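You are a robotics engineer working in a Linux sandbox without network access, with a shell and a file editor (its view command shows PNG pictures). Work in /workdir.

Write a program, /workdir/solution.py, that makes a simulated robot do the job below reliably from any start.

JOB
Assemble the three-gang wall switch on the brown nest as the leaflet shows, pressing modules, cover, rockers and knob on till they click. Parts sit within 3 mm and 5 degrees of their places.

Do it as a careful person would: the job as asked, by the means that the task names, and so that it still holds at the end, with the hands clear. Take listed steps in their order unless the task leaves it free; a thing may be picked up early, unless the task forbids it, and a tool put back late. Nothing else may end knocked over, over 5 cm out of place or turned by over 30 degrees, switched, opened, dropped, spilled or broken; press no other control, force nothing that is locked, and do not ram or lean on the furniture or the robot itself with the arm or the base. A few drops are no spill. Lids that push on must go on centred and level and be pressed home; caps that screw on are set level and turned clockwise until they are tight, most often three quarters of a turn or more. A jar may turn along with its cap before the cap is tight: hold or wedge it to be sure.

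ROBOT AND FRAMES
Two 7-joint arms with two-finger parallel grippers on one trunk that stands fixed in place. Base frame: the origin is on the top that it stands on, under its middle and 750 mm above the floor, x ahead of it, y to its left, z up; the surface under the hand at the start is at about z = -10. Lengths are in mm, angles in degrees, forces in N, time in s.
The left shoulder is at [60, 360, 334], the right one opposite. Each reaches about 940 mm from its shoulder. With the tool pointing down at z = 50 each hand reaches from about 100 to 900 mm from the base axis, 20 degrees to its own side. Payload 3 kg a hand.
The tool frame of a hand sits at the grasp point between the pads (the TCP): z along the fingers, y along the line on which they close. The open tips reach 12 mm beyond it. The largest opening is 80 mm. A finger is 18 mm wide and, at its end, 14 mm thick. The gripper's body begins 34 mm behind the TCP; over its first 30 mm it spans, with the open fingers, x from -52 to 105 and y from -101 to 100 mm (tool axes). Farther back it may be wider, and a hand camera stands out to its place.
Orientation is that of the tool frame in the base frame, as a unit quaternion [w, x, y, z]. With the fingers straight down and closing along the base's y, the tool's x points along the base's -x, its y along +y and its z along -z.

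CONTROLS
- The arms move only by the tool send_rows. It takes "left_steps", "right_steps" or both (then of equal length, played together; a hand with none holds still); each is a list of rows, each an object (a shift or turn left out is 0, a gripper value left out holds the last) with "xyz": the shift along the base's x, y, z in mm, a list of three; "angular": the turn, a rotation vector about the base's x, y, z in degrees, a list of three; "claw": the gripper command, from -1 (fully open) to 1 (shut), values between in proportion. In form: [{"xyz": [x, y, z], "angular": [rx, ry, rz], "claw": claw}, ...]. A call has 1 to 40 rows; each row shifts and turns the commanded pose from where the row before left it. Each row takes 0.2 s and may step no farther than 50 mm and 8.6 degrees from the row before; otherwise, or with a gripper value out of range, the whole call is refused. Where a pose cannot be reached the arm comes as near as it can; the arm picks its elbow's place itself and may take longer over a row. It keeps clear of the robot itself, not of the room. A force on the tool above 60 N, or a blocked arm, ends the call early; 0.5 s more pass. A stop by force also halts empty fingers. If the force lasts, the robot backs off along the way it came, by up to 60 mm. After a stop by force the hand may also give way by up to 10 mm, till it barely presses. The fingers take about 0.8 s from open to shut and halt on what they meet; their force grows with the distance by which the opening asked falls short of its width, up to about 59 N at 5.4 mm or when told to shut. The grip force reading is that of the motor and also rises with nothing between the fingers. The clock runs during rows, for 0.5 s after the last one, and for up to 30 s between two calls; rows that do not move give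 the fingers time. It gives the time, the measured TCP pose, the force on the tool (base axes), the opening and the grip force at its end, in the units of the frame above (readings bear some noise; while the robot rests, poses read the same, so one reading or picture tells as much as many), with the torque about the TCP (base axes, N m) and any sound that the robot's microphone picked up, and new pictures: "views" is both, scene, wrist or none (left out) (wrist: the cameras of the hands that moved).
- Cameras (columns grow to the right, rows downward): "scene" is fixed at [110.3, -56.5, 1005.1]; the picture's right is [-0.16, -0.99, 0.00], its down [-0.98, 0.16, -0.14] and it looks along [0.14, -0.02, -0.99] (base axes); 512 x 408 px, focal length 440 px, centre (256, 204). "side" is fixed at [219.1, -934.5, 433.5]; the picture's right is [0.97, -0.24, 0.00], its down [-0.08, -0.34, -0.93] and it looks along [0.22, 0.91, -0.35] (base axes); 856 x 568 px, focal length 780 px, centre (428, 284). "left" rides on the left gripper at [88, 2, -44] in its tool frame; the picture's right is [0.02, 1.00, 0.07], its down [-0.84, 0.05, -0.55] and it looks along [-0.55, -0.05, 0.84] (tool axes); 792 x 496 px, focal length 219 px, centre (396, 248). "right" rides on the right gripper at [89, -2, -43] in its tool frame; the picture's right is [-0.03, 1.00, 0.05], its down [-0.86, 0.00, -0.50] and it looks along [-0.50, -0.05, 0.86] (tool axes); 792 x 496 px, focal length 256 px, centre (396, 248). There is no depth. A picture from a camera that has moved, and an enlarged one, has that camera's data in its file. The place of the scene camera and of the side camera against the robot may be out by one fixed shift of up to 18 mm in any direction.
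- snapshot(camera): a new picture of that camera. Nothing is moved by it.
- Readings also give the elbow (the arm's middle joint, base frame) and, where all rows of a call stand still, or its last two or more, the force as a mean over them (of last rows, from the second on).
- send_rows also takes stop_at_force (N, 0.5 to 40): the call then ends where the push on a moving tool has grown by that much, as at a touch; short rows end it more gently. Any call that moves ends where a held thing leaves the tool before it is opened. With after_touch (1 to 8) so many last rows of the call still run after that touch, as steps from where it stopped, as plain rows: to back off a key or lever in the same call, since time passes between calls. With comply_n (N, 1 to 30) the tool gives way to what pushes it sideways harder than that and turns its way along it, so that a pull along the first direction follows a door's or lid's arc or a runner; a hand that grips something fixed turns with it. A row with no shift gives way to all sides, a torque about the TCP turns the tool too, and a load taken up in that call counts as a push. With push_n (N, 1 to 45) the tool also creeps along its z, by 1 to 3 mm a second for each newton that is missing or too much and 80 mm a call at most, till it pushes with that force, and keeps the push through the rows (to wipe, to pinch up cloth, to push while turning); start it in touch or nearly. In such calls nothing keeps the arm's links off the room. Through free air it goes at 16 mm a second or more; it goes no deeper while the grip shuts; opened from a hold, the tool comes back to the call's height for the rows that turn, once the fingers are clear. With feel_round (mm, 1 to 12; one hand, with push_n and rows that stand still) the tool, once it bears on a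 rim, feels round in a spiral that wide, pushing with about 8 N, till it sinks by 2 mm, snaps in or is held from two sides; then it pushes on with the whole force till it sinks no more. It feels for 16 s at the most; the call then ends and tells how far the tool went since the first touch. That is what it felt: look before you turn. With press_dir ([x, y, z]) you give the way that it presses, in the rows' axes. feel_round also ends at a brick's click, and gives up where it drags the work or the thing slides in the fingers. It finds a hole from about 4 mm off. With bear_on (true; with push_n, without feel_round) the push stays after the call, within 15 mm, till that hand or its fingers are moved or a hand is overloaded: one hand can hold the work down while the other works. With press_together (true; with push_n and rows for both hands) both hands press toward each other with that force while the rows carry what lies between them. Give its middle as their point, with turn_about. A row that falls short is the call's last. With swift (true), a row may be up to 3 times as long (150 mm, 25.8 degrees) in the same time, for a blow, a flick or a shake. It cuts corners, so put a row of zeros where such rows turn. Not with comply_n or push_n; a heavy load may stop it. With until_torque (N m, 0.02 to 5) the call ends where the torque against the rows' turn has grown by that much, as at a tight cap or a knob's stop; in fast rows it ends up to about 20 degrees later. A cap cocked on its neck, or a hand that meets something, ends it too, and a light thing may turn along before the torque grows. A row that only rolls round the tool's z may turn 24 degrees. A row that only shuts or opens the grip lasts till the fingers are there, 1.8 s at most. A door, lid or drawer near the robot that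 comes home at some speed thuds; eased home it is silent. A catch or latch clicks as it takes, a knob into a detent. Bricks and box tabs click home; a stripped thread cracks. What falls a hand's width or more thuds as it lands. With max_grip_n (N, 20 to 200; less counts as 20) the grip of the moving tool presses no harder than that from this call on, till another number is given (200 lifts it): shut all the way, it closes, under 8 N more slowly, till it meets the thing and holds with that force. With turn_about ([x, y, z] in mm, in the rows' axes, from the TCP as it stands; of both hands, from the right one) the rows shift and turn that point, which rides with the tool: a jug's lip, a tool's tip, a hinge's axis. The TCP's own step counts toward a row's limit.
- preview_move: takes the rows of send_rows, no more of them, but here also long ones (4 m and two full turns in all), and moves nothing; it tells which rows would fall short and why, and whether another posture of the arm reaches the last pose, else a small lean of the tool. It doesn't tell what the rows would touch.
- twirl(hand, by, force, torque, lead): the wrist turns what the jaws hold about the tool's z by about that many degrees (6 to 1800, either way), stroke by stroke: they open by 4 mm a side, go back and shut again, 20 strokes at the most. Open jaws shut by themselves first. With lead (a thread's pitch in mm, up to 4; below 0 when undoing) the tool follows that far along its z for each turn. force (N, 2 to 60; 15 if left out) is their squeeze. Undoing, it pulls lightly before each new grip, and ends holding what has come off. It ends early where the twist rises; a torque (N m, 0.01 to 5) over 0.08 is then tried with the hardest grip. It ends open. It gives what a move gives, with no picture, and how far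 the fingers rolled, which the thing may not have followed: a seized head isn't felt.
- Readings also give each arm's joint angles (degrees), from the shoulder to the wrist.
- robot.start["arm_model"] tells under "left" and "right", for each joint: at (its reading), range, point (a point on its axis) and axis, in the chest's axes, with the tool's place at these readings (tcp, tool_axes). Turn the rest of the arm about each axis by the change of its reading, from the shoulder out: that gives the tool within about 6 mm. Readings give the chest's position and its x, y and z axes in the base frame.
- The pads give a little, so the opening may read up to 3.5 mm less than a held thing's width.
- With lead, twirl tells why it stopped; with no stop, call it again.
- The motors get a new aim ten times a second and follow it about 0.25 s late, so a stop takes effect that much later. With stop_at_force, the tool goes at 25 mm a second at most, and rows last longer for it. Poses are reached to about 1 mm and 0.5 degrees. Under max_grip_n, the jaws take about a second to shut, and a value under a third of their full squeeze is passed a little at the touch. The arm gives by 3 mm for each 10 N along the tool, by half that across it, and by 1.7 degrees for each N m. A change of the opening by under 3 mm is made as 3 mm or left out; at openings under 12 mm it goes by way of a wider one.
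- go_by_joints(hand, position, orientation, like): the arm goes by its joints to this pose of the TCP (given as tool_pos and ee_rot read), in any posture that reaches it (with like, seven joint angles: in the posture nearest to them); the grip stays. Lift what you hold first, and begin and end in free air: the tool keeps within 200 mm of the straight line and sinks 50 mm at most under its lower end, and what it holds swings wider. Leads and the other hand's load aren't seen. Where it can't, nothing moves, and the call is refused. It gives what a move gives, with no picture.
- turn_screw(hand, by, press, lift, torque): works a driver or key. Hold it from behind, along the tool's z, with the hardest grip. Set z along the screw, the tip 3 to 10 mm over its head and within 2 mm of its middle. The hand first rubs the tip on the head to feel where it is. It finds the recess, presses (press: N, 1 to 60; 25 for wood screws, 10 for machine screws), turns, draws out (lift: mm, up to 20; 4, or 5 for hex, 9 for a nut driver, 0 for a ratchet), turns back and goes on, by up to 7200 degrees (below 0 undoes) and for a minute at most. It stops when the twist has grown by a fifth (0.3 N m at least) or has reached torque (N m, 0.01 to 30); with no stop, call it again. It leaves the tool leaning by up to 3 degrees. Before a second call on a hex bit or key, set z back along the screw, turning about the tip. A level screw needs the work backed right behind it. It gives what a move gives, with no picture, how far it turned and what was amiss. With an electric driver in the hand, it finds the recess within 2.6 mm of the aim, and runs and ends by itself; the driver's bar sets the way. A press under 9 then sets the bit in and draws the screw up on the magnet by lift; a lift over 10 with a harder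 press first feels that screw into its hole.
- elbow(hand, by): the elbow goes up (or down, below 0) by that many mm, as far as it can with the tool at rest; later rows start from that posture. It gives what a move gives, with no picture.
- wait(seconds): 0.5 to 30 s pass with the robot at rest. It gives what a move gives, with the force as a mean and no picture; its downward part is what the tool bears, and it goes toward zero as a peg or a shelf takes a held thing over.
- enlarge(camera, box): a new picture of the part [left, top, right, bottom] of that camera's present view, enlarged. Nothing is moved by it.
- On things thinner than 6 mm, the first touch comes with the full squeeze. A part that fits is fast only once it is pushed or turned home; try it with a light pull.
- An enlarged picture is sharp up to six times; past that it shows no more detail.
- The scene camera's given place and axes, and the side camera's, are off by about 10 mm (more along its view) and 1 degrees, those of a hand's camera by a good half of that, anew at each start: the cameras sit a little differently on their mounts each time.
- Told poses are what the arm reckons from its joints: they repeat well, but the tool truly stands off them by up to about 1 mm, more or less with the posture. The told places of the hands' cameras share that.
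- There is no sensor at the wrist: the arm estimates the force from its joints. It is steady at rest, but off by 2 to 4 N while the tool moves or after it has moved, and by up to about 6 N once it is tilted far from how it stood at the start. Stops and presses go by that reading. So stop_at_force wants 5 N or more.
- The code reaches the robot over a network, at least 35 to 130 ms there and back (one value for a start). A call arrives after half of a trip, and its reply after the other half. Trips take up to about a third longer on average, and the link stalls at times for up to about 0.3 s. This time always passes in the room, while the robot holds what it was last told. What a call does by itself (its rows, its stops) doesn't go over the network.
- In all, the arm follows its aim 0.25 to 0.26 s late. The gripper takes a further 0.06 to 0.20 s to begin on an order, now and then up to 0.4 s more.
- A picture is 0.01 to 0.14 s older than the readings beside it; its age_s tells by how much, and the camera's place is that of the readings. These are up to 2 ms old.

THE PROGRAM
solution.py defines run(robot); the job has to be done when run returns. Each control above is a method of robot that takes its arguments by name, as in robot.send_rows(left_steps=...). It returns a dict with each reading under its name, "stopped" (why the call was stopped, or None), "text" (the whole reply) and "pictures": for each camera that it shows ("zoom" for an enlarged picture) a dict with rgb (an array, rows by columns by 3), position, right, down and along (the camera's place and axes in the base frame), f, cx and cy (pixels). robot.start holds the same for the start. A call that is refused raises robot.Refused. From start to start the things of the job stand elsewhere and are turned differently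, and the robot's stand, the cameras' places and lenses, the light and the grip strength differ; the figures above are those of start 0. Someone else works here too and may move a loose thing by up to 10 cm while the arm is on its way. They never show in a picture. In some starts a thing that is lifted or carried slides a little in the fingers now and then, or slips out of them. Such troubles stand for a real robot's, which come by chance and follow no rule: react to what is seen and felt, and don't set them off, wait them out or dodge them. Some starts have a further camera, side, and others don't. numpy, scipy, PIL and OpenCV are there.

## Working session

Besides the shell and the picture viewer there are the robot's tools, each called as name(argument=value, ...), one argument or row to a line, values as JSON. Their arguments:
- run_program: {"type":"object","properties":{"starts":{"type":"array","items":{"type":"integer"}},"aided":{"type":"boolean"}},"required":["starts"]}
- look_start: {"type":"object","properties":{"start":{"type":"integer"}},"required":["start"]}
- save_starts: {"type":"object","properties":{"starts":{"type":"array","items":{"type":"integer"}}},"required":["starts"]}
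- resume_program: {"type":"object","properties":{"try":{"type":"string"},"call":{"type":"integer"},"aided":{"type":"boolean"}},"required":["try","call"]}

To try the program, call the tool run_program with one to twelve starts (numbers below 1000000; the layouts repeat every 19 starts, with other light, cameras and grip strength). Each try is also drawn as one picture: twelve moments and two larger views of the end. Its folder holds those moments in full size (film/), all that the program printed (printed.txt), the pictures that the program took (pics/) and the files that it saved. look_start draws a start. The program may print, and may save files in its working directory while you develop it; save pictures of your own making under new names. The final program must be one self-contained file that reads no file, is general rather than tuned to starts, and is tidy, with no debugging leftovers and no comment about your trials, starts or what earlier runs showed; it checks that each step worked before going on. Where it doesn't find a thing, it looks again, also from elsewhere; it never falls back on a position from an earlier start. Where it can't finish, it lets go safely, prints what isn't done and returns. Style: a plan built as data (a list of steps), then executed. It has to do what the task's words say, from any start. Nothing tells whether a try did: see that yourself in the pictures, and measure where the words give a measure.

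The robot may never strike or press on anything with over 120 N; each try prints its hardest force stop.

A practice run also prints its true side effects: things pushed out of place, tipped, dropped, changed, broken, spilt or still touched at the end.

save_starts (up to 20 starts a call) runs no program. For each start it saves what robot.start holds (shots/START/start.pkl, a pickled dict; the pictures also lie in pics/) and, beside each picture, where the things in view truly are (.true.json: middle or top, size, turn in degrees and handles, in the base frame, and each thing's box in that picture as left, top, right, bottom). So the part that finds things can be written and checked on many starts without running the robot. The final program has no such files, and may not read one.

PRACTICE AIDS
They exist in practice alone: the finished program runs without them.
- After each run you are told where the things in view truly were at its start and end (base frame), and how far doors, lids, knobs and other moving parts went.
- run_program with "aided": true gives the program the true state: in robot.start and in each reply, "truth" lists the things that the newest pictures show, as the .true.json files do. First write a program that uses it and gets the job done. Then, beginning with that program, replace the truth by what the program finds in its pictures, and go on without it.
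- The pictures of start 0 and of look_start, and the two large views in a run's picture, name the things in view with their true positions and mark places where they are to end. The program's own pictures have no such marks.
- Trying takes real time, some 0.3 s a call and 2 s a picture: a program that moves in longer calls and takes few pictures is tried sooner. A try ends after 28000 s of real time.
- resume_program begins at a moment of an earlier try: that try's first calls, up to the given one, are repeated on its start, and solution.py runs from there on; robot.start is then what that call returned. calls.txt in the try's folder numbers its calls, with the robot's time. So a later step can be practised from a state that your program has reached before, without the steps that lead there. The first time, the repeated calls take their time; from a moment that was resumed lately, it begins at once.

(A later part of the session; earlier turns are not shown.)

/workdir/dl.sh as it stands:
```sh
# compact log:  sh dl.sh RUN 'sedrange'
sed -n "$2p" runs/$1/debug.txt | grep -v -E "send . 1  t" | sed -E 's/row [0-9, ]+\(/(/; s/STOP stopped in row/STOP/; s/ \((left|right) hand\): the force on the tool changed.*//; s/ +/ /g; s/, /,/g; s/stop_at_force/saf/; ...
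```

```bash
cd /workdir && sh dl.sh 018_start3 '/DONE light/,$' 130 | grep -v -E "^ [0-9]+ [lr] [0-9]+ t"
```

```text
 314 DONE light
 315 MOVE cover frame left seat cost 2.9 w17 take [207.2 96.5 11.6] yaw64 tilt24 put [379. 13.7 42.4] yaw-269 tilt24 22
 318 check cover frame v94 0.81 fit#302 q0.84 [179. 109.8 -8.1] yaw64.3 tilt0.3 d [ 0.4 1. -2.3]
 318 check cover frame v94 0.81
 320 l 3 saf: 7 t367 [207.5,97.6,9.2] F [1.0,0.0,-1.0] w 22.8 
 326 fit#305 v95 cover frame q0.81 [-0.2 0.1 -0.2 -0. -0.2 -0.1 0. ]
 326 fit#306 v95 light q0.63 [ 0.9 -2.6 -0.1 0. 0. 0.1 0. ]
 328 l 3 saf: 8 t374 [380.3,11.0,56.0] F [1.3,2.5,0.5] w 16.4 
 328 fit#307 v96 cover frame q0.81 [ 0. -0. -0. 0. 0. 0. 0.]
 328 fit#308 v96 light q0.63 [-0.2 0. 0. 0. 0. -0.1 0. ]
 336 l 2 saf: 9 t384 [379.8,11.1,52.7] F [1.2,0.3,-0.7] w 16.4 
 339 fit#309 v97 cover frame q0.84 [ 2.3 -0.2 5.1 -0.3 9.3 0.5 0. ]
 339 fit#310 v97 cover frame q0.84 [ 2.3 -0.2 0.1 -0.3 9.3 0.5 0. ]
 339 fit#311 v97 cover frame q0.84 [ 2.2 -0.3 -5.1 -0.4 9.5 0.1 0. ]
 339 fit#312 v97 light q0.61 [ 0.3 -0.1 0.1 0. 0. 0.1 0. ]
 346 l 8 saf: 6 t397 [349.0,8.9,55.1] F [1.5,0.2,0.7] w 50.2 STOP stopped in
 374 l 4 push_n: 12,feel_round: 3 t414 [345.7,9.4,55.1] F [1.3,-1.6,6.9] w 50.2 
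 376 l 5 push_n: 15 t415 [345.8,9.7,54.9] F [0.8,0.7,14.3] w 50.2 
 379 l 5 push_n: 30 t417 [346.3,9.5,54.4] F [-1.3,4.3,29.4] w 50.2 
 381 l 5 push_n: 45 t419 [346.6,9.1,54.1] F [-4.4,7.8,43.6] w 50.2 
 383 fit#313 v98 cover frame q0.79 [-1.5 1.3 0.5 0.2 -0.1 0.1 0. ]
 383 fit#314 v98 cover frame q0.79 [-1.5 1.3 -4.5 0.2 -0.1 0.1 0. ]
 383 fit#315 v98 cover frame q0.79 [-3.6 1.4 -4.4 0.5 -9.4 -0.4 0. ]
 384 fit#316 v98 light q0.61 [-1.3 1.2 -0.7 0. 0. 0.2 0. ]
 386 l 8 saf: 6 t424 [348.1,10.5,46.7] F [0.0,1.1,-1.4] w 50.2 snap STOP stopped in
 413 l 4 push_n: 12,feel_round: 3 t441 [348.0,11.2,46.0] F [3.1,1.2,5.5] w 49.8 
 415 fit#317 v99 cover frame q0.81 [-0.6 0.3 -0.1 0.2 -0.1 -0.5 0. ]
 415 fit#318 v99 cover frame q0.81 [-0.6 0.3 -5.1 0.2 -0.1 -0.5 0. ]
 415 fit#319 v99 cover frame q0.81 [-0.3 0.2 -1.3 0. 0. -0.4 0. ]
 415 fit#320 v99 light q0.69 [-0.4 0.2 -0. 0. 0. -0.4 0. ]
 415 DONE cover frame
 416 MOVE red rocker left seat cost 1.8 w44 take [ 268.5 -372.9 7.2] yaw-48 tilt-27 put [347.3 -8.9 46.5] yaw-90 tilt-27 17
 419 check red rocker v100 0.74 fit#321 q0.87 [ 270.1 -373.6 -8.7] yaw-228.4 tilt0.2 d [ 0.6 0.5 -0.7]
 419 check red rocker v100 0.74
 420 l 3 saf: 7 t449 [269.6,-372.6,7.3] F [-0.7,2.4,0.4] w 50.2 
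 426 fit#324 v101 red rocker q0.76 [-0. 0.3 -0. -0.1 -0.4 -0.3 0. ]
 426 fit#325 v101 light q0.64 [-0.2 -0.2 -0.1 0. 0. -0.1 0. ]
 428 l 3 saf: 8 t458 [347.1,-8.8,55.8] F [0.1,-1.0,1.3] w 43.8 
 429 fit#326 v102 red rocker q0.73 [ 0.1 0. -0.1 -0.3 -0.1 -0.3 0. ]
 429 fit#327 v102 light q0.64 [ 0.2 0.2 -0.4 0. 0. 0. 0. ]
 437 l 3 saf: 9 t466 [347.3,-9.0,50.0] F [-0.7,0.7,-0.1] w 43.8 
 439 fit#328 v103 red rocker q0.79 [-0.2 -0.4 2.4 0.2 -0.1 0.1 0. ]
 439 fit#329 v103 red rocker q0.79 [-0.2 -0.4 -0.6 0.2 -0.1 0.1 0. ]
 439 fit#330 v103 red rocker q0.79 [-0.2 -0.6 -0.8 0.7 -0.2 0.3 0. ]
 439 fit#331 v103 light q0.66 [-0.2 -0. 0.3 0. 0. -0. 0. ]
 442 l 7 saf: 6 t475 [347.4,-10.8,53.0] F [0.1,1.7,-0.3] w 12.8 snap STOP stopped in
 443 fit#332 v104 red rocker q0.86 [ 0.6 -0.3 1.2 0.8 -0.1 0.1 0. ]
 443 fit#333 v104 red rocker q0.86 [ 0.6 -0.3 -1.8 0.8 -0.1 0.1 0. ]
 443 fit#334 v104 red rocker q0.86 [ 0.6 0.1 -0.9 0.6 0. -0.1 0. ]
 443 fit#335 v104 light q0.68 [ 0.3 -0.1 0.3 0. 0. 0.1 0. ]
 443 DONE red rocker
 444 MOVE white rocker left seat cost 0.6 w44 take [ 430.2 -143.9 4.8] yaw-18 tilt0 put [347.1 31.8 44.1] yaw-90 tilt0 11
 447 check white rocker v105 0.74 fit#336 q0.90 [ 430.7 -143.6 -8.1] yaw-197.6 tilt0.2 d [ 0.5 0.3 -0.3]
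 447 check white rocker v105 0.74
 448 l 4 saf: 7 t483 [430.9,-143.5,5.1] F [1.2,-0.8,1.1] w 49.8 
 454 fit#339 v106 white rocker q0.68 [ 0. 0.3 0.1 -0.4 -0.3 -0.7 0. ]
 454 fit#340 v106 red rocker q0.59 [-0.3 0.3 -0.3 0. 0. -0. 0. ]
 456 l 3 saf: 8 t491 [347.1,31.8,52.5] F [-0.6,0.7,-0.4] w 43.8 
 457 fit#341 v107 white rocker q0.63 [ 0.1 -0. -0.1 0. 0.2 -0. 0. ]
 457 fit#342 v107 red rocker q0.67 [ 0.1 -0.1 -0. 0. 0. 0.1 0. ]
 458 l 3 saf: 9 t492 [347.4,31.7,50.3] F [-0.6,2.1,1.8] w 43.8 STOP stopped in
 460 fit#343 v108 white rocker q0.79 [0.2 0.3 2.6 0.5 0.2 0.1 0. ]
 460 fit#344 v108 white rocker q0.68 [ 0.2 0.1 -0.4 2.9 0.4 -0. 0. ]
 460 fit#345 v108 white rocker q0.69 [-0.4 0.3 -3.6 2.4 0.3 -0. 0. ]
 460 fit#346 v108 red rocker q0.69 [ 0.1 0. -0. 0. 0. 0. 0. ]
 463 l 7 saf: 6 t500 [346.6,31.4,53.4] F [1.4,1.6,0.6] w 12.8 snap STOP stopped in
 464 fit#347 v109 white rocker q0.75 [0. 0.5 1.6 0.7 0.2 0.1 0. ]
 464 fit#348 v109 white rocker q0.75 [ 0. 0.5 -1.4 0.8 0.2 0.1 0. ]
 464 fit#349 v109 white rocker q0.75 [-0.1 0.2 -1. 0.2 -0. 0. 0. ]
 464 fit#350 v109 red rocker q0.68 [-0.2 0.3 0.1 0. 0. 0. 0. ]
 464 DONE white rocker
 465 MOVE knob left seat cost 0.4 w19 take [ 163.3 -207.9 4.1] yaw-95 tilt0 put [347.1 11.2 50.6] yaw-89 tilt0 13
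 467 check knob v110 0.75 fit#351 q0.84 [ 164.8 -207.4 -8.3] yaw23.3 tilt0.1 d [1.4 0.6 0.5]
 467 check knob v110 0.76
 468 l 5 saf: 7 t509 [165.0,-207.4,4.2] F [1.8,1.0,2.1] w 24.8 
 474 fit#354 v111 knob q0.44 [ 0.6 0.3 -0.5 -1.5 6.5 0. 0. ]
 474 fit#355 v111 white rocker q0.54 [ 0.1 -0.1 0.1 0. 0. 0. 0. ]
 476 l 3 saf: 8 t516 [346.9,11.0,60.8] F [0.8,0.8,2.2] w 18.6 
 476 fit#356 v112 knob q0.41 [-2.5 0.1 1.8 -1.4 -5. 0.1 0. ]
 477 fit#357 v112 white rocker q0.57 [-0.2 -0.4 -0.2 0. 0. -0.1 0. ]
 479 l 1 saf: 8 t518 [346.9,12.9,62.6] F [-1.4,0.6,-0.5] w 18.6 
 479 fit#358 v113 knob q0.45 [ 2.3 -0.2 -2. 0.5 4.8 -0. 0. ]
 479 fit#359 v113 white rocker q0.57 [-0. 0. -0.1 0. 0. -0. 0. ]
 481 l 1 saf: 8 t520 [346.7,10.1,61.0] F [0.1,0.9,-0.3] w 18.6 
 482 fit#360 v114 knob q0.38 [-2.3 0.2 1.7 -0.3 -4.7 0.1 0. ]
 482 fit#361 v114 white rocker q0.56 [-0.2 0.2 -0.2 0. 0. 0. 0. ]
 484 l 1 saf: 8 t522 [346.5,13.3,61.7] F [2.1,-1.7,0.0] w 18.6 
 485 fit#362 v115 knob q0.45 [ 2.2 -0.1 -1.9 0.7 4.7 -0. 0. ]
 485 fit#363 v115 white rocker q0.57 [0.1 0. 0.3 0. 0. 0. 0. ]
 487 l 1 saf: 8 t524 [347.4,9.3,60.6] F [0.8,0.9,-0.3] w 18.6 
 491 l 5 saf: 9 t528 [347.0,10.6,59.1] F [0.5,0.4,0.1] w 18.6 STOP stopped in
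 494 fit#364 v116 knob q0.78 [ 0.2 0. 1.2 0.7 -0.3 0.5 0. ]
 494 fit#365 v116 knob q0.78 [ 0.2 0.1 -3.2 0.8 -0.3 0.5 0. ]
 494 fit#366 v116 knob q0.78 [-0.1 0. -7.9 1.1 -0.5 0.4 0. ]
 494 fit#367 v116 white rocker q0.49 [ 0.2 -0.3 0.2 0. 0. 0. 0. ]
 498 l 8 saf: 6 t535 [346.8,10.7,63.3] F [0.6,1.8,1.9] w 0.0 STOP stopped in
 501 l 5 push_n: 15 t537 [347.1,10.5,63.1] F [-1.5,5.7,16.5] w 0.0 
 503 l 5 push_n: 30 t538 [347.2,10.3,62.9] F [-4.2,7.2,31.8] w 0.0 
 506 l 5 push_n: 45 t540 [347.2,9.8,61.8] F [-5.6,12.5,45.8] w 0.0 snap 
 508 fit#368 v117 knob q0.74 [ 0.1 0.3 0. 0.8 -0.1 -0.1 0. ]
 508 fit#369 v117 knob q0.74 [ 0.1 0.4 -4.4 0.8 -0.1 -0.1 0. ]
 508 fit#370 v117 knob q0.74 [ 0.1 0. -1. 0.1 0.2 -0.1 0. ]
 508 fit#371 v117 white rocker q0.48 [ 0.2 -0.2 0.9 0. 0. 0.2 0. ]
 508 DONE knob
```

```bash
cd /workdir && for r in 018_start2 018_start7; do sh dl.sh $r '/DONE light/,/DONE cover/' 130 | grep -v -E "^ [0-9]+ [lr] [0-9]+ t" | grep -v check; done; python3 lv.py 018_start3 f307 f309 f313 f326 f332 f354 f356 f364 f368
```

```text
 245 DONE light
 245 MOVE cover frame right seat cost 2.1 w18 take [378.3 124. 7.7] yaw9 tilt0 put [337.3 5.5 42.6] yaw-268 tilt0 13
 249 r 4 saf: 7 t268 [380.4,123.8,8.8] F [-0.2,0.7,-0.2] w 24.1 
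 254 fit#134 v60 cover frame q0.81 [ 0.1 0.2 0.2 0. -0. 0. 0. ]
 254 fit#135 v60 light q0.53 [ 0. -0.3 -0.3 0. 0. -0.3 0. ]
 256 r 3 saf: 8 t276 [338.1,5.3,55.7] F [0.4,0.8,0.1] w 17.0 
 257 fit#136 v61 cover frame q0.82 [-0. 0. 0. -0. -0. 0. 0.]
 257 fit#137 v61 light q0.59 [0.5 0.3 0. 0. 0. 0.2 0. ]
 260 r 2 saf: 9 t280 [338.4,6.4,53.2] F [-0.6,1.5,0.2] w 17.0 
 262 fit#138 v62 cover frame q0.78 [-0. 0.3 5.3 -0.4 9. 0.3 0. ]
 262 fit#139 v62 cover frame q0.78 [-0. 0.3 0.3 -0.4 8.9 0.3 0. ]
 262 fit#140 v62 cover frame q0.78 [-0.5 -0.2 -4.9 -0.6 8.9 0.2 0. ]
 262 fit#141 v62 light q0.55 [-0.5 0.3 -0.3 0. 0. 0. 0. ]
 265 r 8 saf: 6 t287 [304.8,4.3,59.0] F [-1.4,0.5,1.6] w 52.0 STOP stopped in
 296 r 4 push_n: 12,feel_round: 3 t305 [301.7,4.5,59.0] F [1.0,-1.8,9.5] w 51.9 
 299 r 5 push_n: 15 t306 [301.5,5.2,58.9] F [0.0,-0.9,15.8] w 51.9 
 301 r 5 push_n: 30 t308 [301.6,5.5,58.5] F [-0.8,-5.0,30.3] w 52.0 
 304 r 5 push_n: 45 t309 [301.7,6.0,58.3] F [-2.7,-5.6,45.4] w 52.1 
 306 fit#142 v63 cover frame q0.80 [-1.2 0.5 0.9 -0.3 0. 0.2 0. ]
 306 fit#143 v63 cover frame q0.80 [-1.2 0.5 -4.1 -0.3 0. 0.2 0. ]
 306 fit#144 v63 cover frame q0.80 [-1.6 0.5 -4.8 0.2 -8.9 -0. 0. ]
 306 fit#145 v63 light q0.67 [-1. 0.5 -0.1 0. 0. 0.2 0. ]
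 309 r 8 saf: 6 t315 [304.0,5.3,50.1] F [-1.8,0.8,0.2] w 52.0 snap STOP stopped in
 335 r 4 push_n: 12,feel_round: 3 t333 [300.8,5.1,49.6] F [0.4,-0.8,7.1] w 51.9 
 337 fit#146 v64 cover frame q0.79 [ 0.1 -0.1 0.1 -0.3 0.1 -0.1 0. ]
 337 fit#147 v64 cover frame q0.79 [ 0.1 -0.1 -4.9 -0.3 0.1 -0.1 0. ]
 338 fit#148 v64 cover frame q0.79 [ 0.3 -0.1 -0.9 0. 0. -0.2 0. ]
 338 fit#149 v64 light q0.61 [ 0.1 -0.5 0.9 0. 0. -0.1 0. ]
 338 DONE cover frame
 267 DONE light
 267 MOVE cover frame left seat cost 2.1 w18 take [385.6 62.9 14.5] yaw-66 tilt0 put [ 294. -110.7 48.7] yaw-96 tilt0 9
 272 l 4 saf: 7 t315 [387.2,62.7,14.2] F [0.8,-0.8,0.5] w 24.1 
 277 fit#146 v56 cover frame q0.83 [-0.4 0.2 0. -0.1 -0. -0.2 0. ]
 277 fit#147 v56 light q0.48 [-0.1 -0.3 0. 0. 0. -0.3 0. ]
 279 l 3 saf: 8 t323 [294.3,-110.1,61.9] F [-0.8,-0.8,2.1] w 16.9 
 280 fit#148 v57 cover frame q0.84 [-0. 0. 0. -0. 0. -0. 0.]
 280 fit#149 v57 light q0.54 [ 0. -0.2 -0.1 0. 0. -0. 0. ]
 282 l 2 saf: 9 t326 [293.6,-110.9,59.7] F [-0.3,0.0,2.2] w 16.9 
 284 fit#150 v58 cover frame q0.80 [-0. 0.3 1. 0.2 -0. -0. 0. ]
 284 fit#151 v58 cover frame q0.80 [-0. 0.3 -4. 0.2 -0. -0. 0. ]
 284 fit#152 v58 cover frame q0.42 [ 0. 3.9 -2.5 -0.9 0.1 -0.1 0. ]
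 284 fit#153 v58 light q0.56 [0. 0.1 0.1 0. 0. 0.2 0. ]
 287 l 8 saf: 6 t334 [326.8,-114.0,56.8] F [0.4,-0.5,1.6] w 51.9 STOP stopped in
 290 l 5 push_n: 15 t336 [327.1,-114.8,56.7] F [0.2,1.0,15.3] w 51.9 
 292 l 5 push_n: 30 t337 [327.5,-114.9,56.6] F [-2.4,6.5,30.7] w 51.9 
 295 l 5 push_n: 45 t339 [327.3,-114.6,55.2] F [-5.0,11.8,44.2] w 51.9 snap 
 297 fit#154 v59 cover frame q0.83 [-0.4 -0. -0.3 0.2 -0.1 -0.2 0. ]
 297 fit#155 v59 cover frame q0.83 [-0.4 -0. -5.3 0.2 -0.1 -0.2 0. ]
 297 fit#156 v59 cover frame q0.83 [-0.3 -0.2 -1.3 -0. -0. 0. 0. ]
 298 fit#157 v59 light q0.59 [-0.2 0.3 0.2 0. 0. 0. 0. ]
 298 DONE cover frame
```

View /workdir/v/l.png

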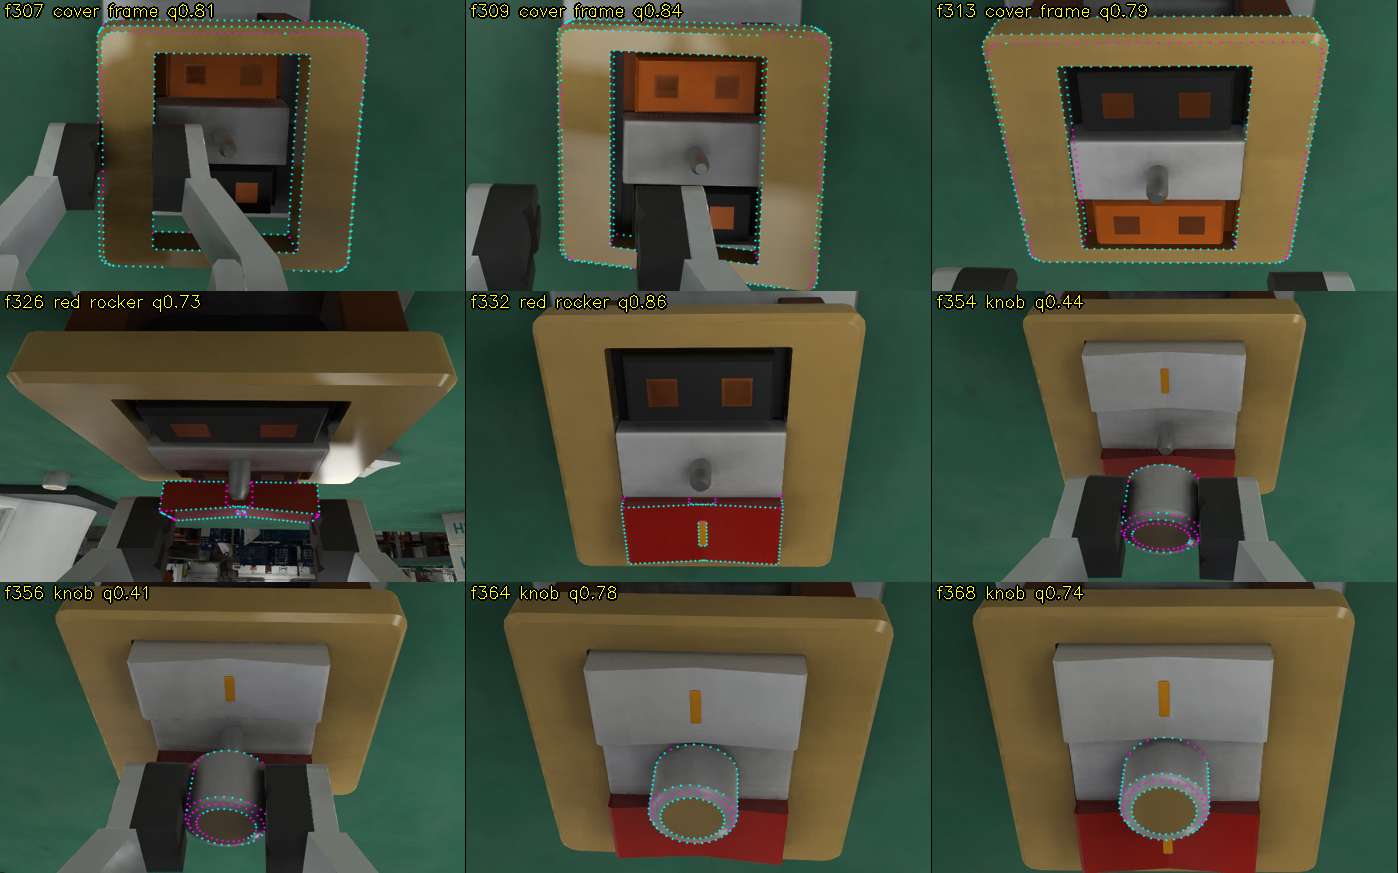

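```bash
cd /workdir && wc -l src/*.py && cat src/j_job.py
```

```text
  207 src/a_geom.py
  190 src/b_shapes.py
  194 src/c_fit.py
   90 src/d_colour.py
   64 src/e_chain.py
  175 src/f_hand.py
   87 src/g_bench.py
  286 src/h_plan.py
  231 src/i_scout.py
  267 src/j_job.py
 1791 total
# ----------------------------------------------------------------------------------------------
# The job
# ----------------------------------------------------------------------------------------------

COVER_SEAT, ROCKER_SEAT, KNOB_SEAT = GRID_TOP - 3.9, GRID_TOP + 3.75, GRID_TOP + 10.75
ROUNDS = 16


@dataclass(frozen=True)
class Step:
    part: str
    slot: int       # -1 is left, 1 is right
    height: float   # of the part's seat over the nest's foot
    entry: float    # how far over its seat the part begins to engage
    clicks: bool = True


def make_plan(modules, caps):
    """The leaflet's steps, given the modules and the parts on them from left to right."""
    return [Step("grid frame", 0, BAR_TOP, 5, clicks=False),
            *(Step(modules[slot + 1], slot, GRID_TOP, 18.2) for slot in (0, 1, -1)),
            Step("cover frame", 0, COVER_SEAT, 10),
            *(Step(name, caps.index(name) - 1, ROCKER_SEAT, 6) for name in ("red rocker", "white rocker")),
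            Step("knob", caps.index("knob") - 1, KNOB_SEAT, 9)]


@dataclass
class Load:
    hold: np.ndarray    # the tool's pose in the held part's frame
    width: float
    origin: np.ndarray  # where the part lay


class Job:
    def __init__(self, robot):
        self.link = Link(robot)
        self.arms = Arms(self.link)
        self.bench, self.scout, self.planner = self.arms.bench, Scout(self.arms), Planner(self.arms)
        self.load = None

    def get_ready(self):
        """Calibrates the cameras high over the bench, maps it and feels for the table's height."""
        for hand in self.arms.hands:
            hand.move(shift(-30, 0, 390 - hand.pose[2, 3]) @ hand.pose, within=5)
        for hand in self.arms.hands:
            for yaw in (0, 30, -30):
                hand.move(pointing(hand.shoulder + [340, 0, 46], yaw, 55), within=5)
                if hand.calibrate():
                    break
            else:
                raise Trouble(f"the {hand.side} camera does not show its fingers")
        self.arms.left.move(self.arms.left.parking, within=5)
        self.scout.survey()
        self.feel_table()

    def feel_table(self):
        bench = self.bench
        room = ndimage.distance_transform_edt(bench.bare) * CELL * COARSE
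        cost = norm(COARSE_PLACES - [350, -100]) + 10 * np.maximum(60 - room, 0)
        spots = COARSE_PLACES.reshape(-1, 2)[np.argsort(cost, None)[:600:20]]
        self.arms.go_to_any([pointing((*spot, bench.table + TIP + 50)) for spot in spots], np.linspace(0, 2, len(spots)))
        hand = self.arms.active
        hand.move(shift(z=-32) @ hand.pose)
        if not hand.feel_toward(shift(z=-40) @ hand.pose, 2, 6):
            raise Trouble("the table was not felt")
        bench.table = hand.pose[2, 3] - TIP - 0.4
        hand.rise(50)

    def find_things(self):
        """Finds the nest, which faces the same way as the leaflet, then the size of things and all parts."""
        bench, scout, nest = self.bench, self.scout, self.bench.nest
        scout.find(nest)
        if nest.pose is None:
            raise Trouble("the nest was not found")
        nest.pose = max(nest.pose, nest.pose @ turn(z=180), key=lambda pose: pose[:3, 1] @ bench.leaflet.pose[:3, 1])
        bench.map_ground()
        scout.look_from(nest.middle, 230, tilts=(20, 35))
        view = scout.view(nest, apply(nest.pose, nest.shape.points), 10)
        _, nest.pose = scout.judge(view, nest, [nest.pose], (6, 6, 0, 0, 0, 3, 3), 8)
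        bench.size = size_of(nest.pose)
        scout.find(*bench.things.values())
        bench.map_ground()

    def seat(self, step):
        return rigid(self.bench.nest.pose @ shift(step.slot * SLOT_PITCH, 0, step.height))

    def lies_within(self, step, beside, over, turned):
        """Whether the part lies no farther than that beside its seat and over it, and is turned no more."""
        part, seat = self.bench.things[step.part], self.seat(step)
        offset = apply(inv(seat), part.pose[:3, 3])
        return (norm(offset[:2]) < beside and abs(offset[2]) < over
                and norm(turn_between(part.nearest_alike(seat, part.pose), rigid(part.pose))) < turned)

    def carry_out(self, step):
        """Brings the part to its seat and presses it home, going by what is seen after each action."""
        part, presses = self.bench.things[step.part], 0
        self.link.clicks = 0
        for _ in range(ROUNDS):
            self.scout.find(part)
            if part.pose is None:
                raise Trouble(f"the {part.name} was not found")
            if self.lies_within(step, 2, 2.5, 4) and (self.link.clicks or not step.clicks):
                part.pose, part.seated = self.seat(step) @ grow(self.bench.size), True
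                return
            try:
                if presses < 3 and self.lies_within(step, 5, step.entry + 3, 16):
                    presses += 1
                    self.press(part, step, presses > 1 or not self.lies_within(step, 5, step.entry, 3))
                else:
                    presses = 0
                    self.bring(part, step)
            except Trouble as trouble:
                print(f"{part.name}: {trouble}; trying again")
                self.let_go(part)
        raise Trouble(f"the {part.name} could not be fitted")

    def bring(self, part, step):
        move = self.reach_for(part, self.seat(step))
        self.pick(part, move)
        self.carry(part, move.goal)
        if move.to_seat:
            self.insert(part, step, move.goal)
            self.inspect(part, step)
        else:
            self.measure_hold(part, self.scout.view(part, apply(self.held_pose(), part.shape.points), 10))
            self.set_down(part, move.goal, 0)
            part.pose = self.planner.settled(part, move.goal)

    def reach_for(self, part, seat):
        """Brings a hand over the part, sees that it still lies there and returns the move to make."""
        for _ in range(4):
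            move, way = self.planner.next_move(part, seat)
            move.hand.move(*way)
            move.hand.set_opening(move.grip.width + 2 * PLAY)
            before = part.pose
            if not self.scout.check(part):
                raise Trouble("it is not where it was")
            part.pose = part.nearest_alike(part.pose, before)
            if apart(rigid(before), rigid(part.pose)) < 4:
                return replace(move, take=rigid(part.pose) @ move.grip.hold)
        raise Trouble("it cannot be measured well")

    def pick(self, part, move):
        hand = move.hand
        over = shift(z=apply(part.pose, part.shape.points)[:, 2].max() + TIP + 6 - move.take[2, 3]) @ move.take
        hand.move(over)
        hand.line_up(over, [(0, 0, 0)], 0.5)
        if hand.feel_toward(shift(z=move.take[2, 3] - hand.pose[2, 3]) @ hand.pose, 4, 7):
            if hand.pose[2, 3] > move.take[2, 3] + max(move.grip.bite - 0.5, 2):
                raise Trouble("the fingers met something")
        hand.set_opening(0)
        if not -3.5 < hand.opening - move.grip.width < 3.5:
            raise Trouble(f"the fingers closed to {hand.opening:.0f} mm instead of {move.grip.width:.0f}")
        self.load = Load(inv(rigid(part.pose)) @ hand.pose, hand.opening, rigid(part.pose))
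        part.pose = None

    def held_pose(self):
        return self.arms.active.pose @ inv(self.load.hold) @ grow(self.bench.size)

    def carry(self, part, goal):
        hand, tool, size = self.arms.active, goal @ self.load.hold, self.bench.size
        hover = shift(z=hover_height(part, goal, size, self.bench.relief())) @ tool
        way = self.arms.way_to(hand, hover, [tool], [load_points(part, self.load.hold, size)])
        if way is None:
            raise Trouble("there is no way to carry it")
        hand.move(*way)

    def measure_hold(self, part, view):
        """Sees how the part sits in the fingers."""
        hand, hold = self.arms.active, self.load.hold
        tool, held = view.pose @ inv(hand.mount), inv(hold) @ grow(self.bench.size)
        change, quality = align([(view, part.shape, lambda by: tool @ nudge(np.eye(4), by) @ held)],
                                (7, 1.5, 7, 4, 12, 2, 0), 9)
        if quality < 0.35 or hand.opening < self.load.width - 3:
            raise Trouble("it does not show in the fingers")
        self.load.hold = inv(part.nearest_alike(rigid(nudge(np.eye(4), change) @ held), inv(hold)))

    def insert(self, part, step, goal):
        """Lines the held part up over its seat, by views that show both, and sets it in."""
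        hand = self.arms.active
        for look in range(5):
            view = self.scout.view_of_work(part, self.held_pose())
            self.measure_hold(part, view)
            self.scout.follow_work(view)
            goal = part.nearest_alike(self.seat(step), goal)
            gap = release_gaps((goal @ self.load.hold)[None], self.load.width, self.bench.relief())[0]
            over = shift(z=max(step.entry * self.bench.size, gap) + 2.5) @ goal @ self.load.hold
            if look and apart(over, hand.pose) < 1.5:
                break
            hand.move(shift(z=max(hand.pose[2, 3] - over[2, 3], 0)) @ over, pace=10)
            if hand.feel_toward(over, 4, 8):
                hand.rise(6)
        hand.line_up(over, apply(inv(self.load.hold), 0.7 * part.shape.points * [1, 1, 0]), 0.25)
        self.set_down(part, goal, gap)

    def set_down(self, part, goal, gap):
        """Lowers the held part till it touches or is that gap over its goal, and lets go."""
        hand = self.arms.active
        hand.feel_toward(shift(z=(goal @ self.load.hold)[2, 3] + gap - hand.pose[2, 3]) @ hand.pose, 2, 9)
        part.pose = self.held_pose()
        hand.set_opening(self.load.width + 2 * PLAY)
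        part.last_place, self.load = part.middle, None
        hand.rise(30)

    def inspect(self, part, step):
        """Sees how the part lies on its seat; forgets its pose if it is not there."""
        seat = part.nearest_alike(self.seat(step) @ grow(self.bench.size), part.pose)
        view = self.scout.view_of_work(part, shift(z=3) @ seat)
        fits = [fit_pose([view], part.shape, pose, (3, 3, 6, 8, 8, 3, 0), 6)
                for pose in (seat, shift(z=step.entry / 2) @ seat, part.pose)]
        pose, quality = max(fits, key=lambda fit: fit[1])
        part.pose = pose if quality > 0.4 else None
        self.scout.follow_work(view)

    def press(self, part, step, feel_round):
        """Presses on the part, harder and harder till it clicks; first rubs it round if it may be caught on a rim."""
        bench, seat = self.bench, self.seat(step)
        others, alone = bench.relief(part), Relief(bench.ground.copy())
        raise_map(alone.maps[0], part.shape, seat @ grow(bench.size))
        options = []
        for (rank, push), yaw, side in itertools.product(enumerate(part.pushes), (0, 180), (-1, 1)):
            fingers = finger_points(push.opening * bench.size)
            tool = seat @ pointing((side * push.offset, 0, 0), push.yaw + yaw)
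            tool = shift(z=-alone.headroom(apply(tool, fingers), 0)) @ tool
            if others.headroom(apply(tool, fingers), 0) > 0.3:
                options.append((tool, push.opening * bench.size, 2 * rank))
        tools, openings, ranks = zip(*options)
        index = self.arms.go_to_any(tools, np.array(ranks), step.entry + 16)
        hand, clicks = self.arms.active, self.link.clicks
        hand.set_opening(openings[index])
        hand.line_up(tools[index], [(0, 0, 0)], 0.6)
        hand.feel_toward(shift(z=tools[index][2, 3] - 5 - hand.pose[2, 3]) @ hand.pose, 4, 6)
        if feel_round:
            hand.send([{}] * 4, push_n=12, feel_round=3)
        for force in (15, 30, 45) * step.clicks:
            if self.link.clicks == clicks:
                hand.send([{}] * 5, push_n=force)
        hand.rise(45)
        self.inspect(part, step)

    def let_go(self, part):
        """Puts back what the hand still holds, and takes the fingers clear."""
        hand = self.arms.active
        if self.load is not None:
            hand.rise(15)
            if hand.opening > 3:
                with suppress(Trouble):
                    self.carry(part, self.load.origin)
                self.set_down(part, self.load.origin, 0)
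            else:
                part.last_place, self.load = hand.pose[:3, 3], None
        hand.set_opening(hand.opening + PLAY)
        hand.rise(20)


def run(robot):
    job = Job(robot)
    try:
        job.get_ready()
        plan = make_plan(*job.scout.read_leaflet())
        job.find_things()
        for step in plan:
            job.carry_out(step)
    except Trouble as trouble:
        left = [name for name, thing in job.bench.things.items() if thing.pinches and not thing.seated]
        print(f"Stopped because {trouble}. Not fitted: {', '.join(left)}.")
    job.arms.park()
```

```bash
cd /workdir && cat src/f_hand.py src/a_geom.py
```

```text
# ----------------------------------------------------------------------------------------------
# The hands and their cameras
# ----------------------------------------------------------------------------------------------

TIP, PAD_MIDDLE = 11.94, 3.25


class Trouble(Exception):
    """Something did not go as planned."""


class Link:
    """The robot's controls, its latest readings and the number of clicks that it has heard."""

    def __init__(self, robot):
        self.robot, self.readings, self.clicks = robot, dict(robot.start), 0

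    def call(self, control, **arguments):
        try:
            reply = getattr(self.robot, control)(**arguments)
        except self.robot.Refused as refusal:
            raise Trouble(f"{control} was refused: {refusal}") from refusal
        self.readings.update(reply)
        self.clicks += any(sound in str(reply.get("heard")) for sound in ("snap", "click"))
        return reply


def camera_pose(picture):
    return frame(picture["position"], [picture[axis] for axis in ("right", "down", "along")])


def finger_poses(opening):
    return [turn(z=yaw) @ shift(y=opening / 2) for yaw in (0, 180)]


def finger_points(opening):
    tip = lattice(np.linspace(-8.7, 8.7, 7), np.linspace(0, 14.36, 6), [TIP]).reshape(-1, 3)
    points = np.vstack([tip, FINGER.points, FINGER.edge_samples[0][::7], KNUCKLE.points])
    return np.vstack([apply(pose, points) for pose in finger_poses(opening)])


def row(a, b):
    return {"xyz": (b[:3, 3] - a[:3, 3]).tolist(), "angular": turn_between(a, b).tolist()}


def apart(a, b):
    """How far two poses lie apart, a degree counting as a millimetre."""
    return max(norm(a[:3, 3] - b[:3, 3]), norm(turn_between(a, b)))


class Hand:
    def __init__(self, link, side):
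        self.link, self.side = link, side
        start = link.readings
        self.chain = Chain(start["arm_model"][side], frame(start["chest position"], start["chest axes"]))
        self.shoulder = self.chain.points[0]
        outward = np.sign(self.shoulder[1])
        self.parking = pointing(self.shoulder + [190, 260 * outward, 46], 45 * outward)
        self.lens = start["pictures"][side]
        self.told_mount = self.mount = inv(self.pose) @ camera_pose(self.lens)
        self.casts, self.mat = {side: 0.0, "zoom": 0.0}, None

    def reading(self, name):
        return np.array(self.link.readings[f"{self.side}_{name}"])

    @property
    def pose(self):
        return frame(self.reading("tool_pos"), Rotation.from_quat(np.roll(self.reading("ee_rot"), -1)).as_matrix().T)

    @property
    def opening(self):
        return float(self.reading("width"))

    def send(self, rows, **options):
        """Plays the rows and tells why they were stopped, if they were."""
        for first in range(0, len(rows), 40):
            reply = self.link.call("send_rows", **{f"{self.side}_steps": rows[first:first + 40]}, **options)
            if reply["stopped"]:
                return reply["stopped"]
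        return None

    def rows(self, poses, pace):
        rows = []
        for a, b in itertools.pairwise([self.pose, *poses]):
            count = int(max(norm(b[:3, 3] - a[:3, 3]) / pace, norm(turn_between(a, b)) / 8.4)) + 1
            rows += [row(a, blend(a, b, 1 / count))] * count
        return rows

    def move(self, *poses, pace=35, within=2.0):
        """Goes through the poses in free air and comes to rest at the last one."""
        stopped = self.send(self.rows(poses, pace) + [{}])
        for _ in range(3):
            if stopped or apart(self.pose, poses[-1]) <= within:
                break
            stopped = self.send(self.rows(poses[-1:], pace))
        if stopped:
            raise Trouble(stopped)
        if apart(self.pose, poses[-1]) > within + 2:
            raise Trouble(f"the {self.side} hand fell short of its aim")

    def line_up(self, pose, points, within):
        """Corrects the hand till these points of the tool frame stand right over where the pose has them."""
        for tolerance in np.linspace(within, 2.2 * within, 12):
            if norm((apply(pose, points) - apply(self.pose, points))[:, :2]).max() < tolerance:
                return
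            self.send([row(self.pose, blend(self.pose, shift(z=self.pose[2, 3] - pose[2, 3]) @ pose, 0.8))])

    def feel_toward(self, pose, pace, force):
        """Goes toward a pose till the push has grown by that force; tells whether it touched."""
        return self.send(self.rows([pose], pace), stop_at_force=force) is not None

    def rise(self, height):
        self.send(self.rows([shift(z=height) @ self.pose], 20))

    def can_follow(self, poses):
        kept = [poses[index] for index in np.unique(np.linspace(0, len(poses) - 1, 40).round().astype(int))]
        rows = [row(a, b) for a, b in itertools.pairwise([self.pose, *kept])]
        try:
            return "every row is in reach" in self.link.call("preview_move", **{f"{self.side}_steps": rows})["text"]
        except Trouble:
            return False

    def set_opening(self, opening):
        if abs(opening - self.opening) > 1:
            self.send([{"claw": float(np.clip(1 - opening / 40, -1, 1))}, {}], max_grip_n=30)

    def view(self, picture, tool, cast=0.0):
        screens = [(shape, tool @ pose) for pose in finger_poses(self.opening) for shape in (FINGER, KNUCKLE)]
        return View(picture["rgb"], tool @ self.mount, picture["f"], (picture["cx"] - 0.5, picture["cy"] - 0.5),
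                    screens + [(PALM, tool)], cast, self.mat)

    def look(self, points=None, margin=0.0):
        """A new view from the hand's camera, enlarged to these points and a margin if they are given."""
        if points is None:
            name, reply = self.side, self.link.call("snapshot", camera=self.side)
        else:
            whole = self.view(self.lens, self.pose)
            pixels = whole.project(np.vstack([points + margin * way for way in (*np.eye(3), *-np.eye(3))]))
            pixels = np.clip(pixels, 0, whole.size)
            half = whole.size / 2 * np.clip((np.ptp(pixels, axis=0) / whole.size).max(), 1 / 6, 1)
            centre = np.clip((pixels.min(0) + pixels.max(0)) / 2, half, whole.size - half)
            corners = np.concatenate([centre - half, centre + half]).round().astype(int).tolist()
            name, reply = "zoom", self.link.call("enlarge", camera=self.side, box=corners)
        picture = reply["pictures"][name]
        return self.view(picture, camera_pose(picture) @ inv(self.told_mount), self.casts[name])

    def calibrate(self):
        """Finds how the camera truly sits, and its colour cast, from the fingers seen against the mat."""
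        sights = []
        for opening, groups in ((80, (slice(0, 1), slice(1, 2))), (30, (slice(0, 2),))):
            self.set_opening(opening)
            fingers = finger_poses(self.opening)
            for group in groups:
                view = self.look(np.vstack([apply(self.pose @ pose, FINGER.points) for pose in fingers[group]]), 14)
                view.pose, view.screens = np.eye(4), []
                sights += [(view, FINGER, lambda by, pose=pose: inv(nudge(self.told_mount, by)) @ pose)
                           for pose in fingers]
        correction, quality = align(sights, (14, 14, 14, 1.2, 1.2, 1.2, 0), 14)
        if quality < 0.45:
            return False
        self.mount = nudge(self.told_mount, correction)
        whole, part = self.look(), sights[-1][0]
        part.pose = whole.pose
        pixels = lattice(*(np.arange(0.0, length, 3) for length in whole.size)).reshape(-1, 2)
        white = np.any([render(whole, FINGER, self.pose @ pose, pixels) > 0 for pose in fingers], 0)
        whole.cast = np.median(whole.tones(pixels[white]), 0)
        tones = whole.tones(pixels)
        mat = np.median(tones[(tones[:, 0] < -0.15) & (tones[:, 0] + tones[:, 1] < -0.25)], 0)
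        whole.cast[2] += mat[2]
        same_pixels = whole.project(part.pose[:3, 3] + part.rays(pixels))
        self.casts = {self.side: whole.cast, "zoom": np.median(part.tones(pixels) - whole.tones(same_pixels), 0)}
        self.mat = mat[:2]
        return True


"""Assembles the three-gang wall switch on its nest, as the leaflet shows.

Lengths are in mm, angles in degrees, forces in N. A pose is a 4 x 4 matrix.
"""
import itertools
from contextlib import suppress
from dataclasses import dataclass, replace
from functools import cached_property

import cv2
import numpy as np
from scipy import ndimage
from scipy.spatial import ConvexHull
from scipy.spatial.transform import Rotation

# ----------------------------------------------------------------------------------------------
# Poses and solids
# ----------------------------------------------------------------------------------------------


def shift(x=0.0, y=0.0, z=0.0):
    pose = np.eye(4)
    pose[:3, 3] = x, y, z
    return pose


def turn(x=0.0, y=0.0, z=0.0):
    """The pose that turns by this rotation vector."""
    pose = np.eye(4)
    pose[:3, :3] = cv2.Rodrigues(np.radians([x, y, z]))[0]
    return pose


def grow(factor):
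    return np.diag([factor, factor, factor, 1.0])


def frame(origin, axes):
    pose = shift(*origin)
    pose[:3, :3] = Rotation.from_matrix(np.transpose(axes)).as_matrix()
    return pose


inv = np.linalg.inv


def apply(pose, points):
    return np.asarray(points, float) @ pose[:3, :3].T + pose[:3, 3]


def apply_each(poses, points):
    return points @ poses[:, :3, :3].transpose(0, 2, 1) + poses[:, None, :3, 3]


def norm(vectors):
    return np.linalg.norm(vectors, axis=-1)


def turn_between(a, b):
    """The rotation vector, in base axes, that turns pose a into pose b."""
    return Rotation.from_matrix(b[:3, :3] @ a[:3, :3].T).as_rotvec(degrees=True)


def blend(a, b, share):
    pose = turn(*(share * turn_between(a, b))) @ a
    pose[:3, 3] = a[:3, 3] + share * (b[:3, 3] - a[:3, 3])
    return pose


def nudge(pose, by):
    """The pose shifted by by[:3], turned in place by by[3:6] and grown by by[6] percent."""
    moved = turn(*by[3:6]) @ pose @ grow(1 + by[6] / 100)
    moved[:3, 3] = pose[:3, 3] + by[:3]
    return moved


def heading(vector):
    return np.degrees(np.arctan2(vector[1], vector[0]))


def size_of(pose):
    return norm(pose[:3, 0])


def rigid(pose):
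    return pose @ grow(1 / size_of(pose))


def pointing(position, yaw=0.0, tilt=0.0):
    """A tool pose with the fingers down and the camera toward the robot; a tilt lifts the camera."""
    return shift(*position) @ turn(z=yaw) @ turn(y=180 + tilt)


def lattice(*axes):
    return np.stack(np.meshgrid(*axes, indexing="ij"), -1)


def disc(radius):
    return cv2.getStructuringElement(cv2.MORPH_ELLIPSE, (2 * round(radius) + 1,) * 2)


class Convex:
    """The convex hull of some points, with its face planes and its edges."""

    def __init__(self, points, colour=None):
        self.points, self.colour = np.array(points, float), colour
        hull = ConvexHull(self.points)
        self.planes = np.unique(hull.equations.round(5), axis=0)
        self.edges = []
        for face, neighbours in enumerate(hull.neighbors):
            for corner, other in enumerate(neighbours):
                normals = hull.equations[[face, other], :3]
                if face < other and normals[0] @ normals[1] < 0.998:
                    self.edges.append((np.delete(hull.simplices[face], corner), normals))

    def span(self, origin, rays, swell=0.0):
        """Where rays from one origin enter and leave, in units of their length."""
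        rate = self.planes[:, :3] @ rays.T
        rate[np.abs(rate) < 1e-9] = 1e-9
        at = -(self.planes[:, :3] @ origin + self.planes[:, 3] - swell)[:, None] / rate
        return np.where(rate < 0, at, 0).max(0), np.where(rate > 0, at, np.inf).min(0)

    def distance(self, points):
        """A lower bound of the points' distance; negative inside."""
        return (points @ self.planes[:, :3].T + self.planes[:, 3]).max(-1)


class Shape:
    """A union of convex solids, less some convex holes."""

    def __init__(self, solids, holes=(), spacing=1.5):
        self.solids, self.holes, self.spacing = list(solids), list(holes), spacing
        self.points = np.vstack([solid.points for solid in self.solids])
        self.low, self.high = self.points.min(0), self.points.max(0)
        self.middle = (self.low + self.high) / 2
        self.radius = norm(self.points - self.middle).max()

    def moved(self, pose):
        def each(bodies):
            return [Convex(apply(pose, body.points), body.colour) for body in bodies]
        return Shape(each(self.solids), each(self.holes), self.spacing)

    def cast(self, origin, rays):
        """For each ray, where it first meets the shape (inf if never) and which solid that is."""
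        gaps = [hole.span(origin, rays, 0.01) for hole in self.holes]
        hits = []
        for solid in self.solids:
            enter, leave = solid.span(origin, rays)
            for begin, end in gaps * 2:
                enter = np.where((begin <= enter) & (enter < end), end, enter)
            hits.append(np.where(enter < leave, enter, np.inf))
        return np.min(hits, 0), np.argmin(hits, 0)

    def heights(self, pose, places):
        """How high the shape at this pose reaches over some places; -inf beside it."""
        above = np.append(pose[:2, 3], 1e5)
        rays = np.column_stack([places, np.zeros(len(places))]) - above
        return 1e5 * (1 - self.cast(apply(inv(pose), above), rays @ inv(pose)[:3, :3].T)[0])

    def resting(self, attitude, place, level):
        """The pose with this attitude that has its middle over a place and its lowest point at a level."""
        pose = shift(*(place[:2] - apply(attitude, self.middle)[:2])) @ attitude
        return shift(z=level - apply(pose, self.points)[:, 2].min()) @ pose

    @cached_property
    def edge_samples(self):
        """Points along all edges, with the edge's direction and the normals of its two faces."""
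        points, tangents, normals = [], [], []
        for body in self.solids + self.holes:
            for ends, pair in body.edges:
                a, b = body.points[ends]
                length = norm(b - a)
                count = int(length / self.spacing + 0.6)
                for share in (np.arange(count) + 0.5) / max(count, 1):
                    points.append(a + share * (b - a))
                    tangents.append((b - a) / length)
                    normals.append(pair)
        points = np.array(points)
        real = np.ones(len(points), bool)
        for hole in self.holes:
            real &= hole.distance(points) > -0.02
        return points[real], np.array(tangents)[real], np.array(normals)[real]


def outline(width, length, z, radius=0.0, at=(0, 0), steps=4):
    """The corners of a level rectangle, rounded if a radius is given."""
    points = []
    for sx, sy in itertools.product((-1, 1), repeat=2):
        for angle in np.linspace(0, np.pi / 2, steps + 1) if radius else [0]:
            points.append([at[0] + sx * (width / 2 - radius + radius * np.cos(angle)),
                           at[1] + sy * (length / 2 - radius + radius * np.sin(angle)), z])
    return points


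def circle(diameter, z, at=(0, 0), steps=16):
    angles = np.arange(steps) * 2 * np.pi / steps
    return [[at[0] + diameter / 2 * np.cos(a), at[1] + diameter / 2 * np.sin(a), z] for a in angles]


def block(width, length, low, high, radius=0.0, at=(0, 0)):
    return outline(width, length, low, radius, at) + outline(width, length, high, radius, at)


def rod(diameter, low, high, at=(0, 0), steps=16):
    return circle(diameter, low, at, steps) + circle(diameter, high, at, steps)
```

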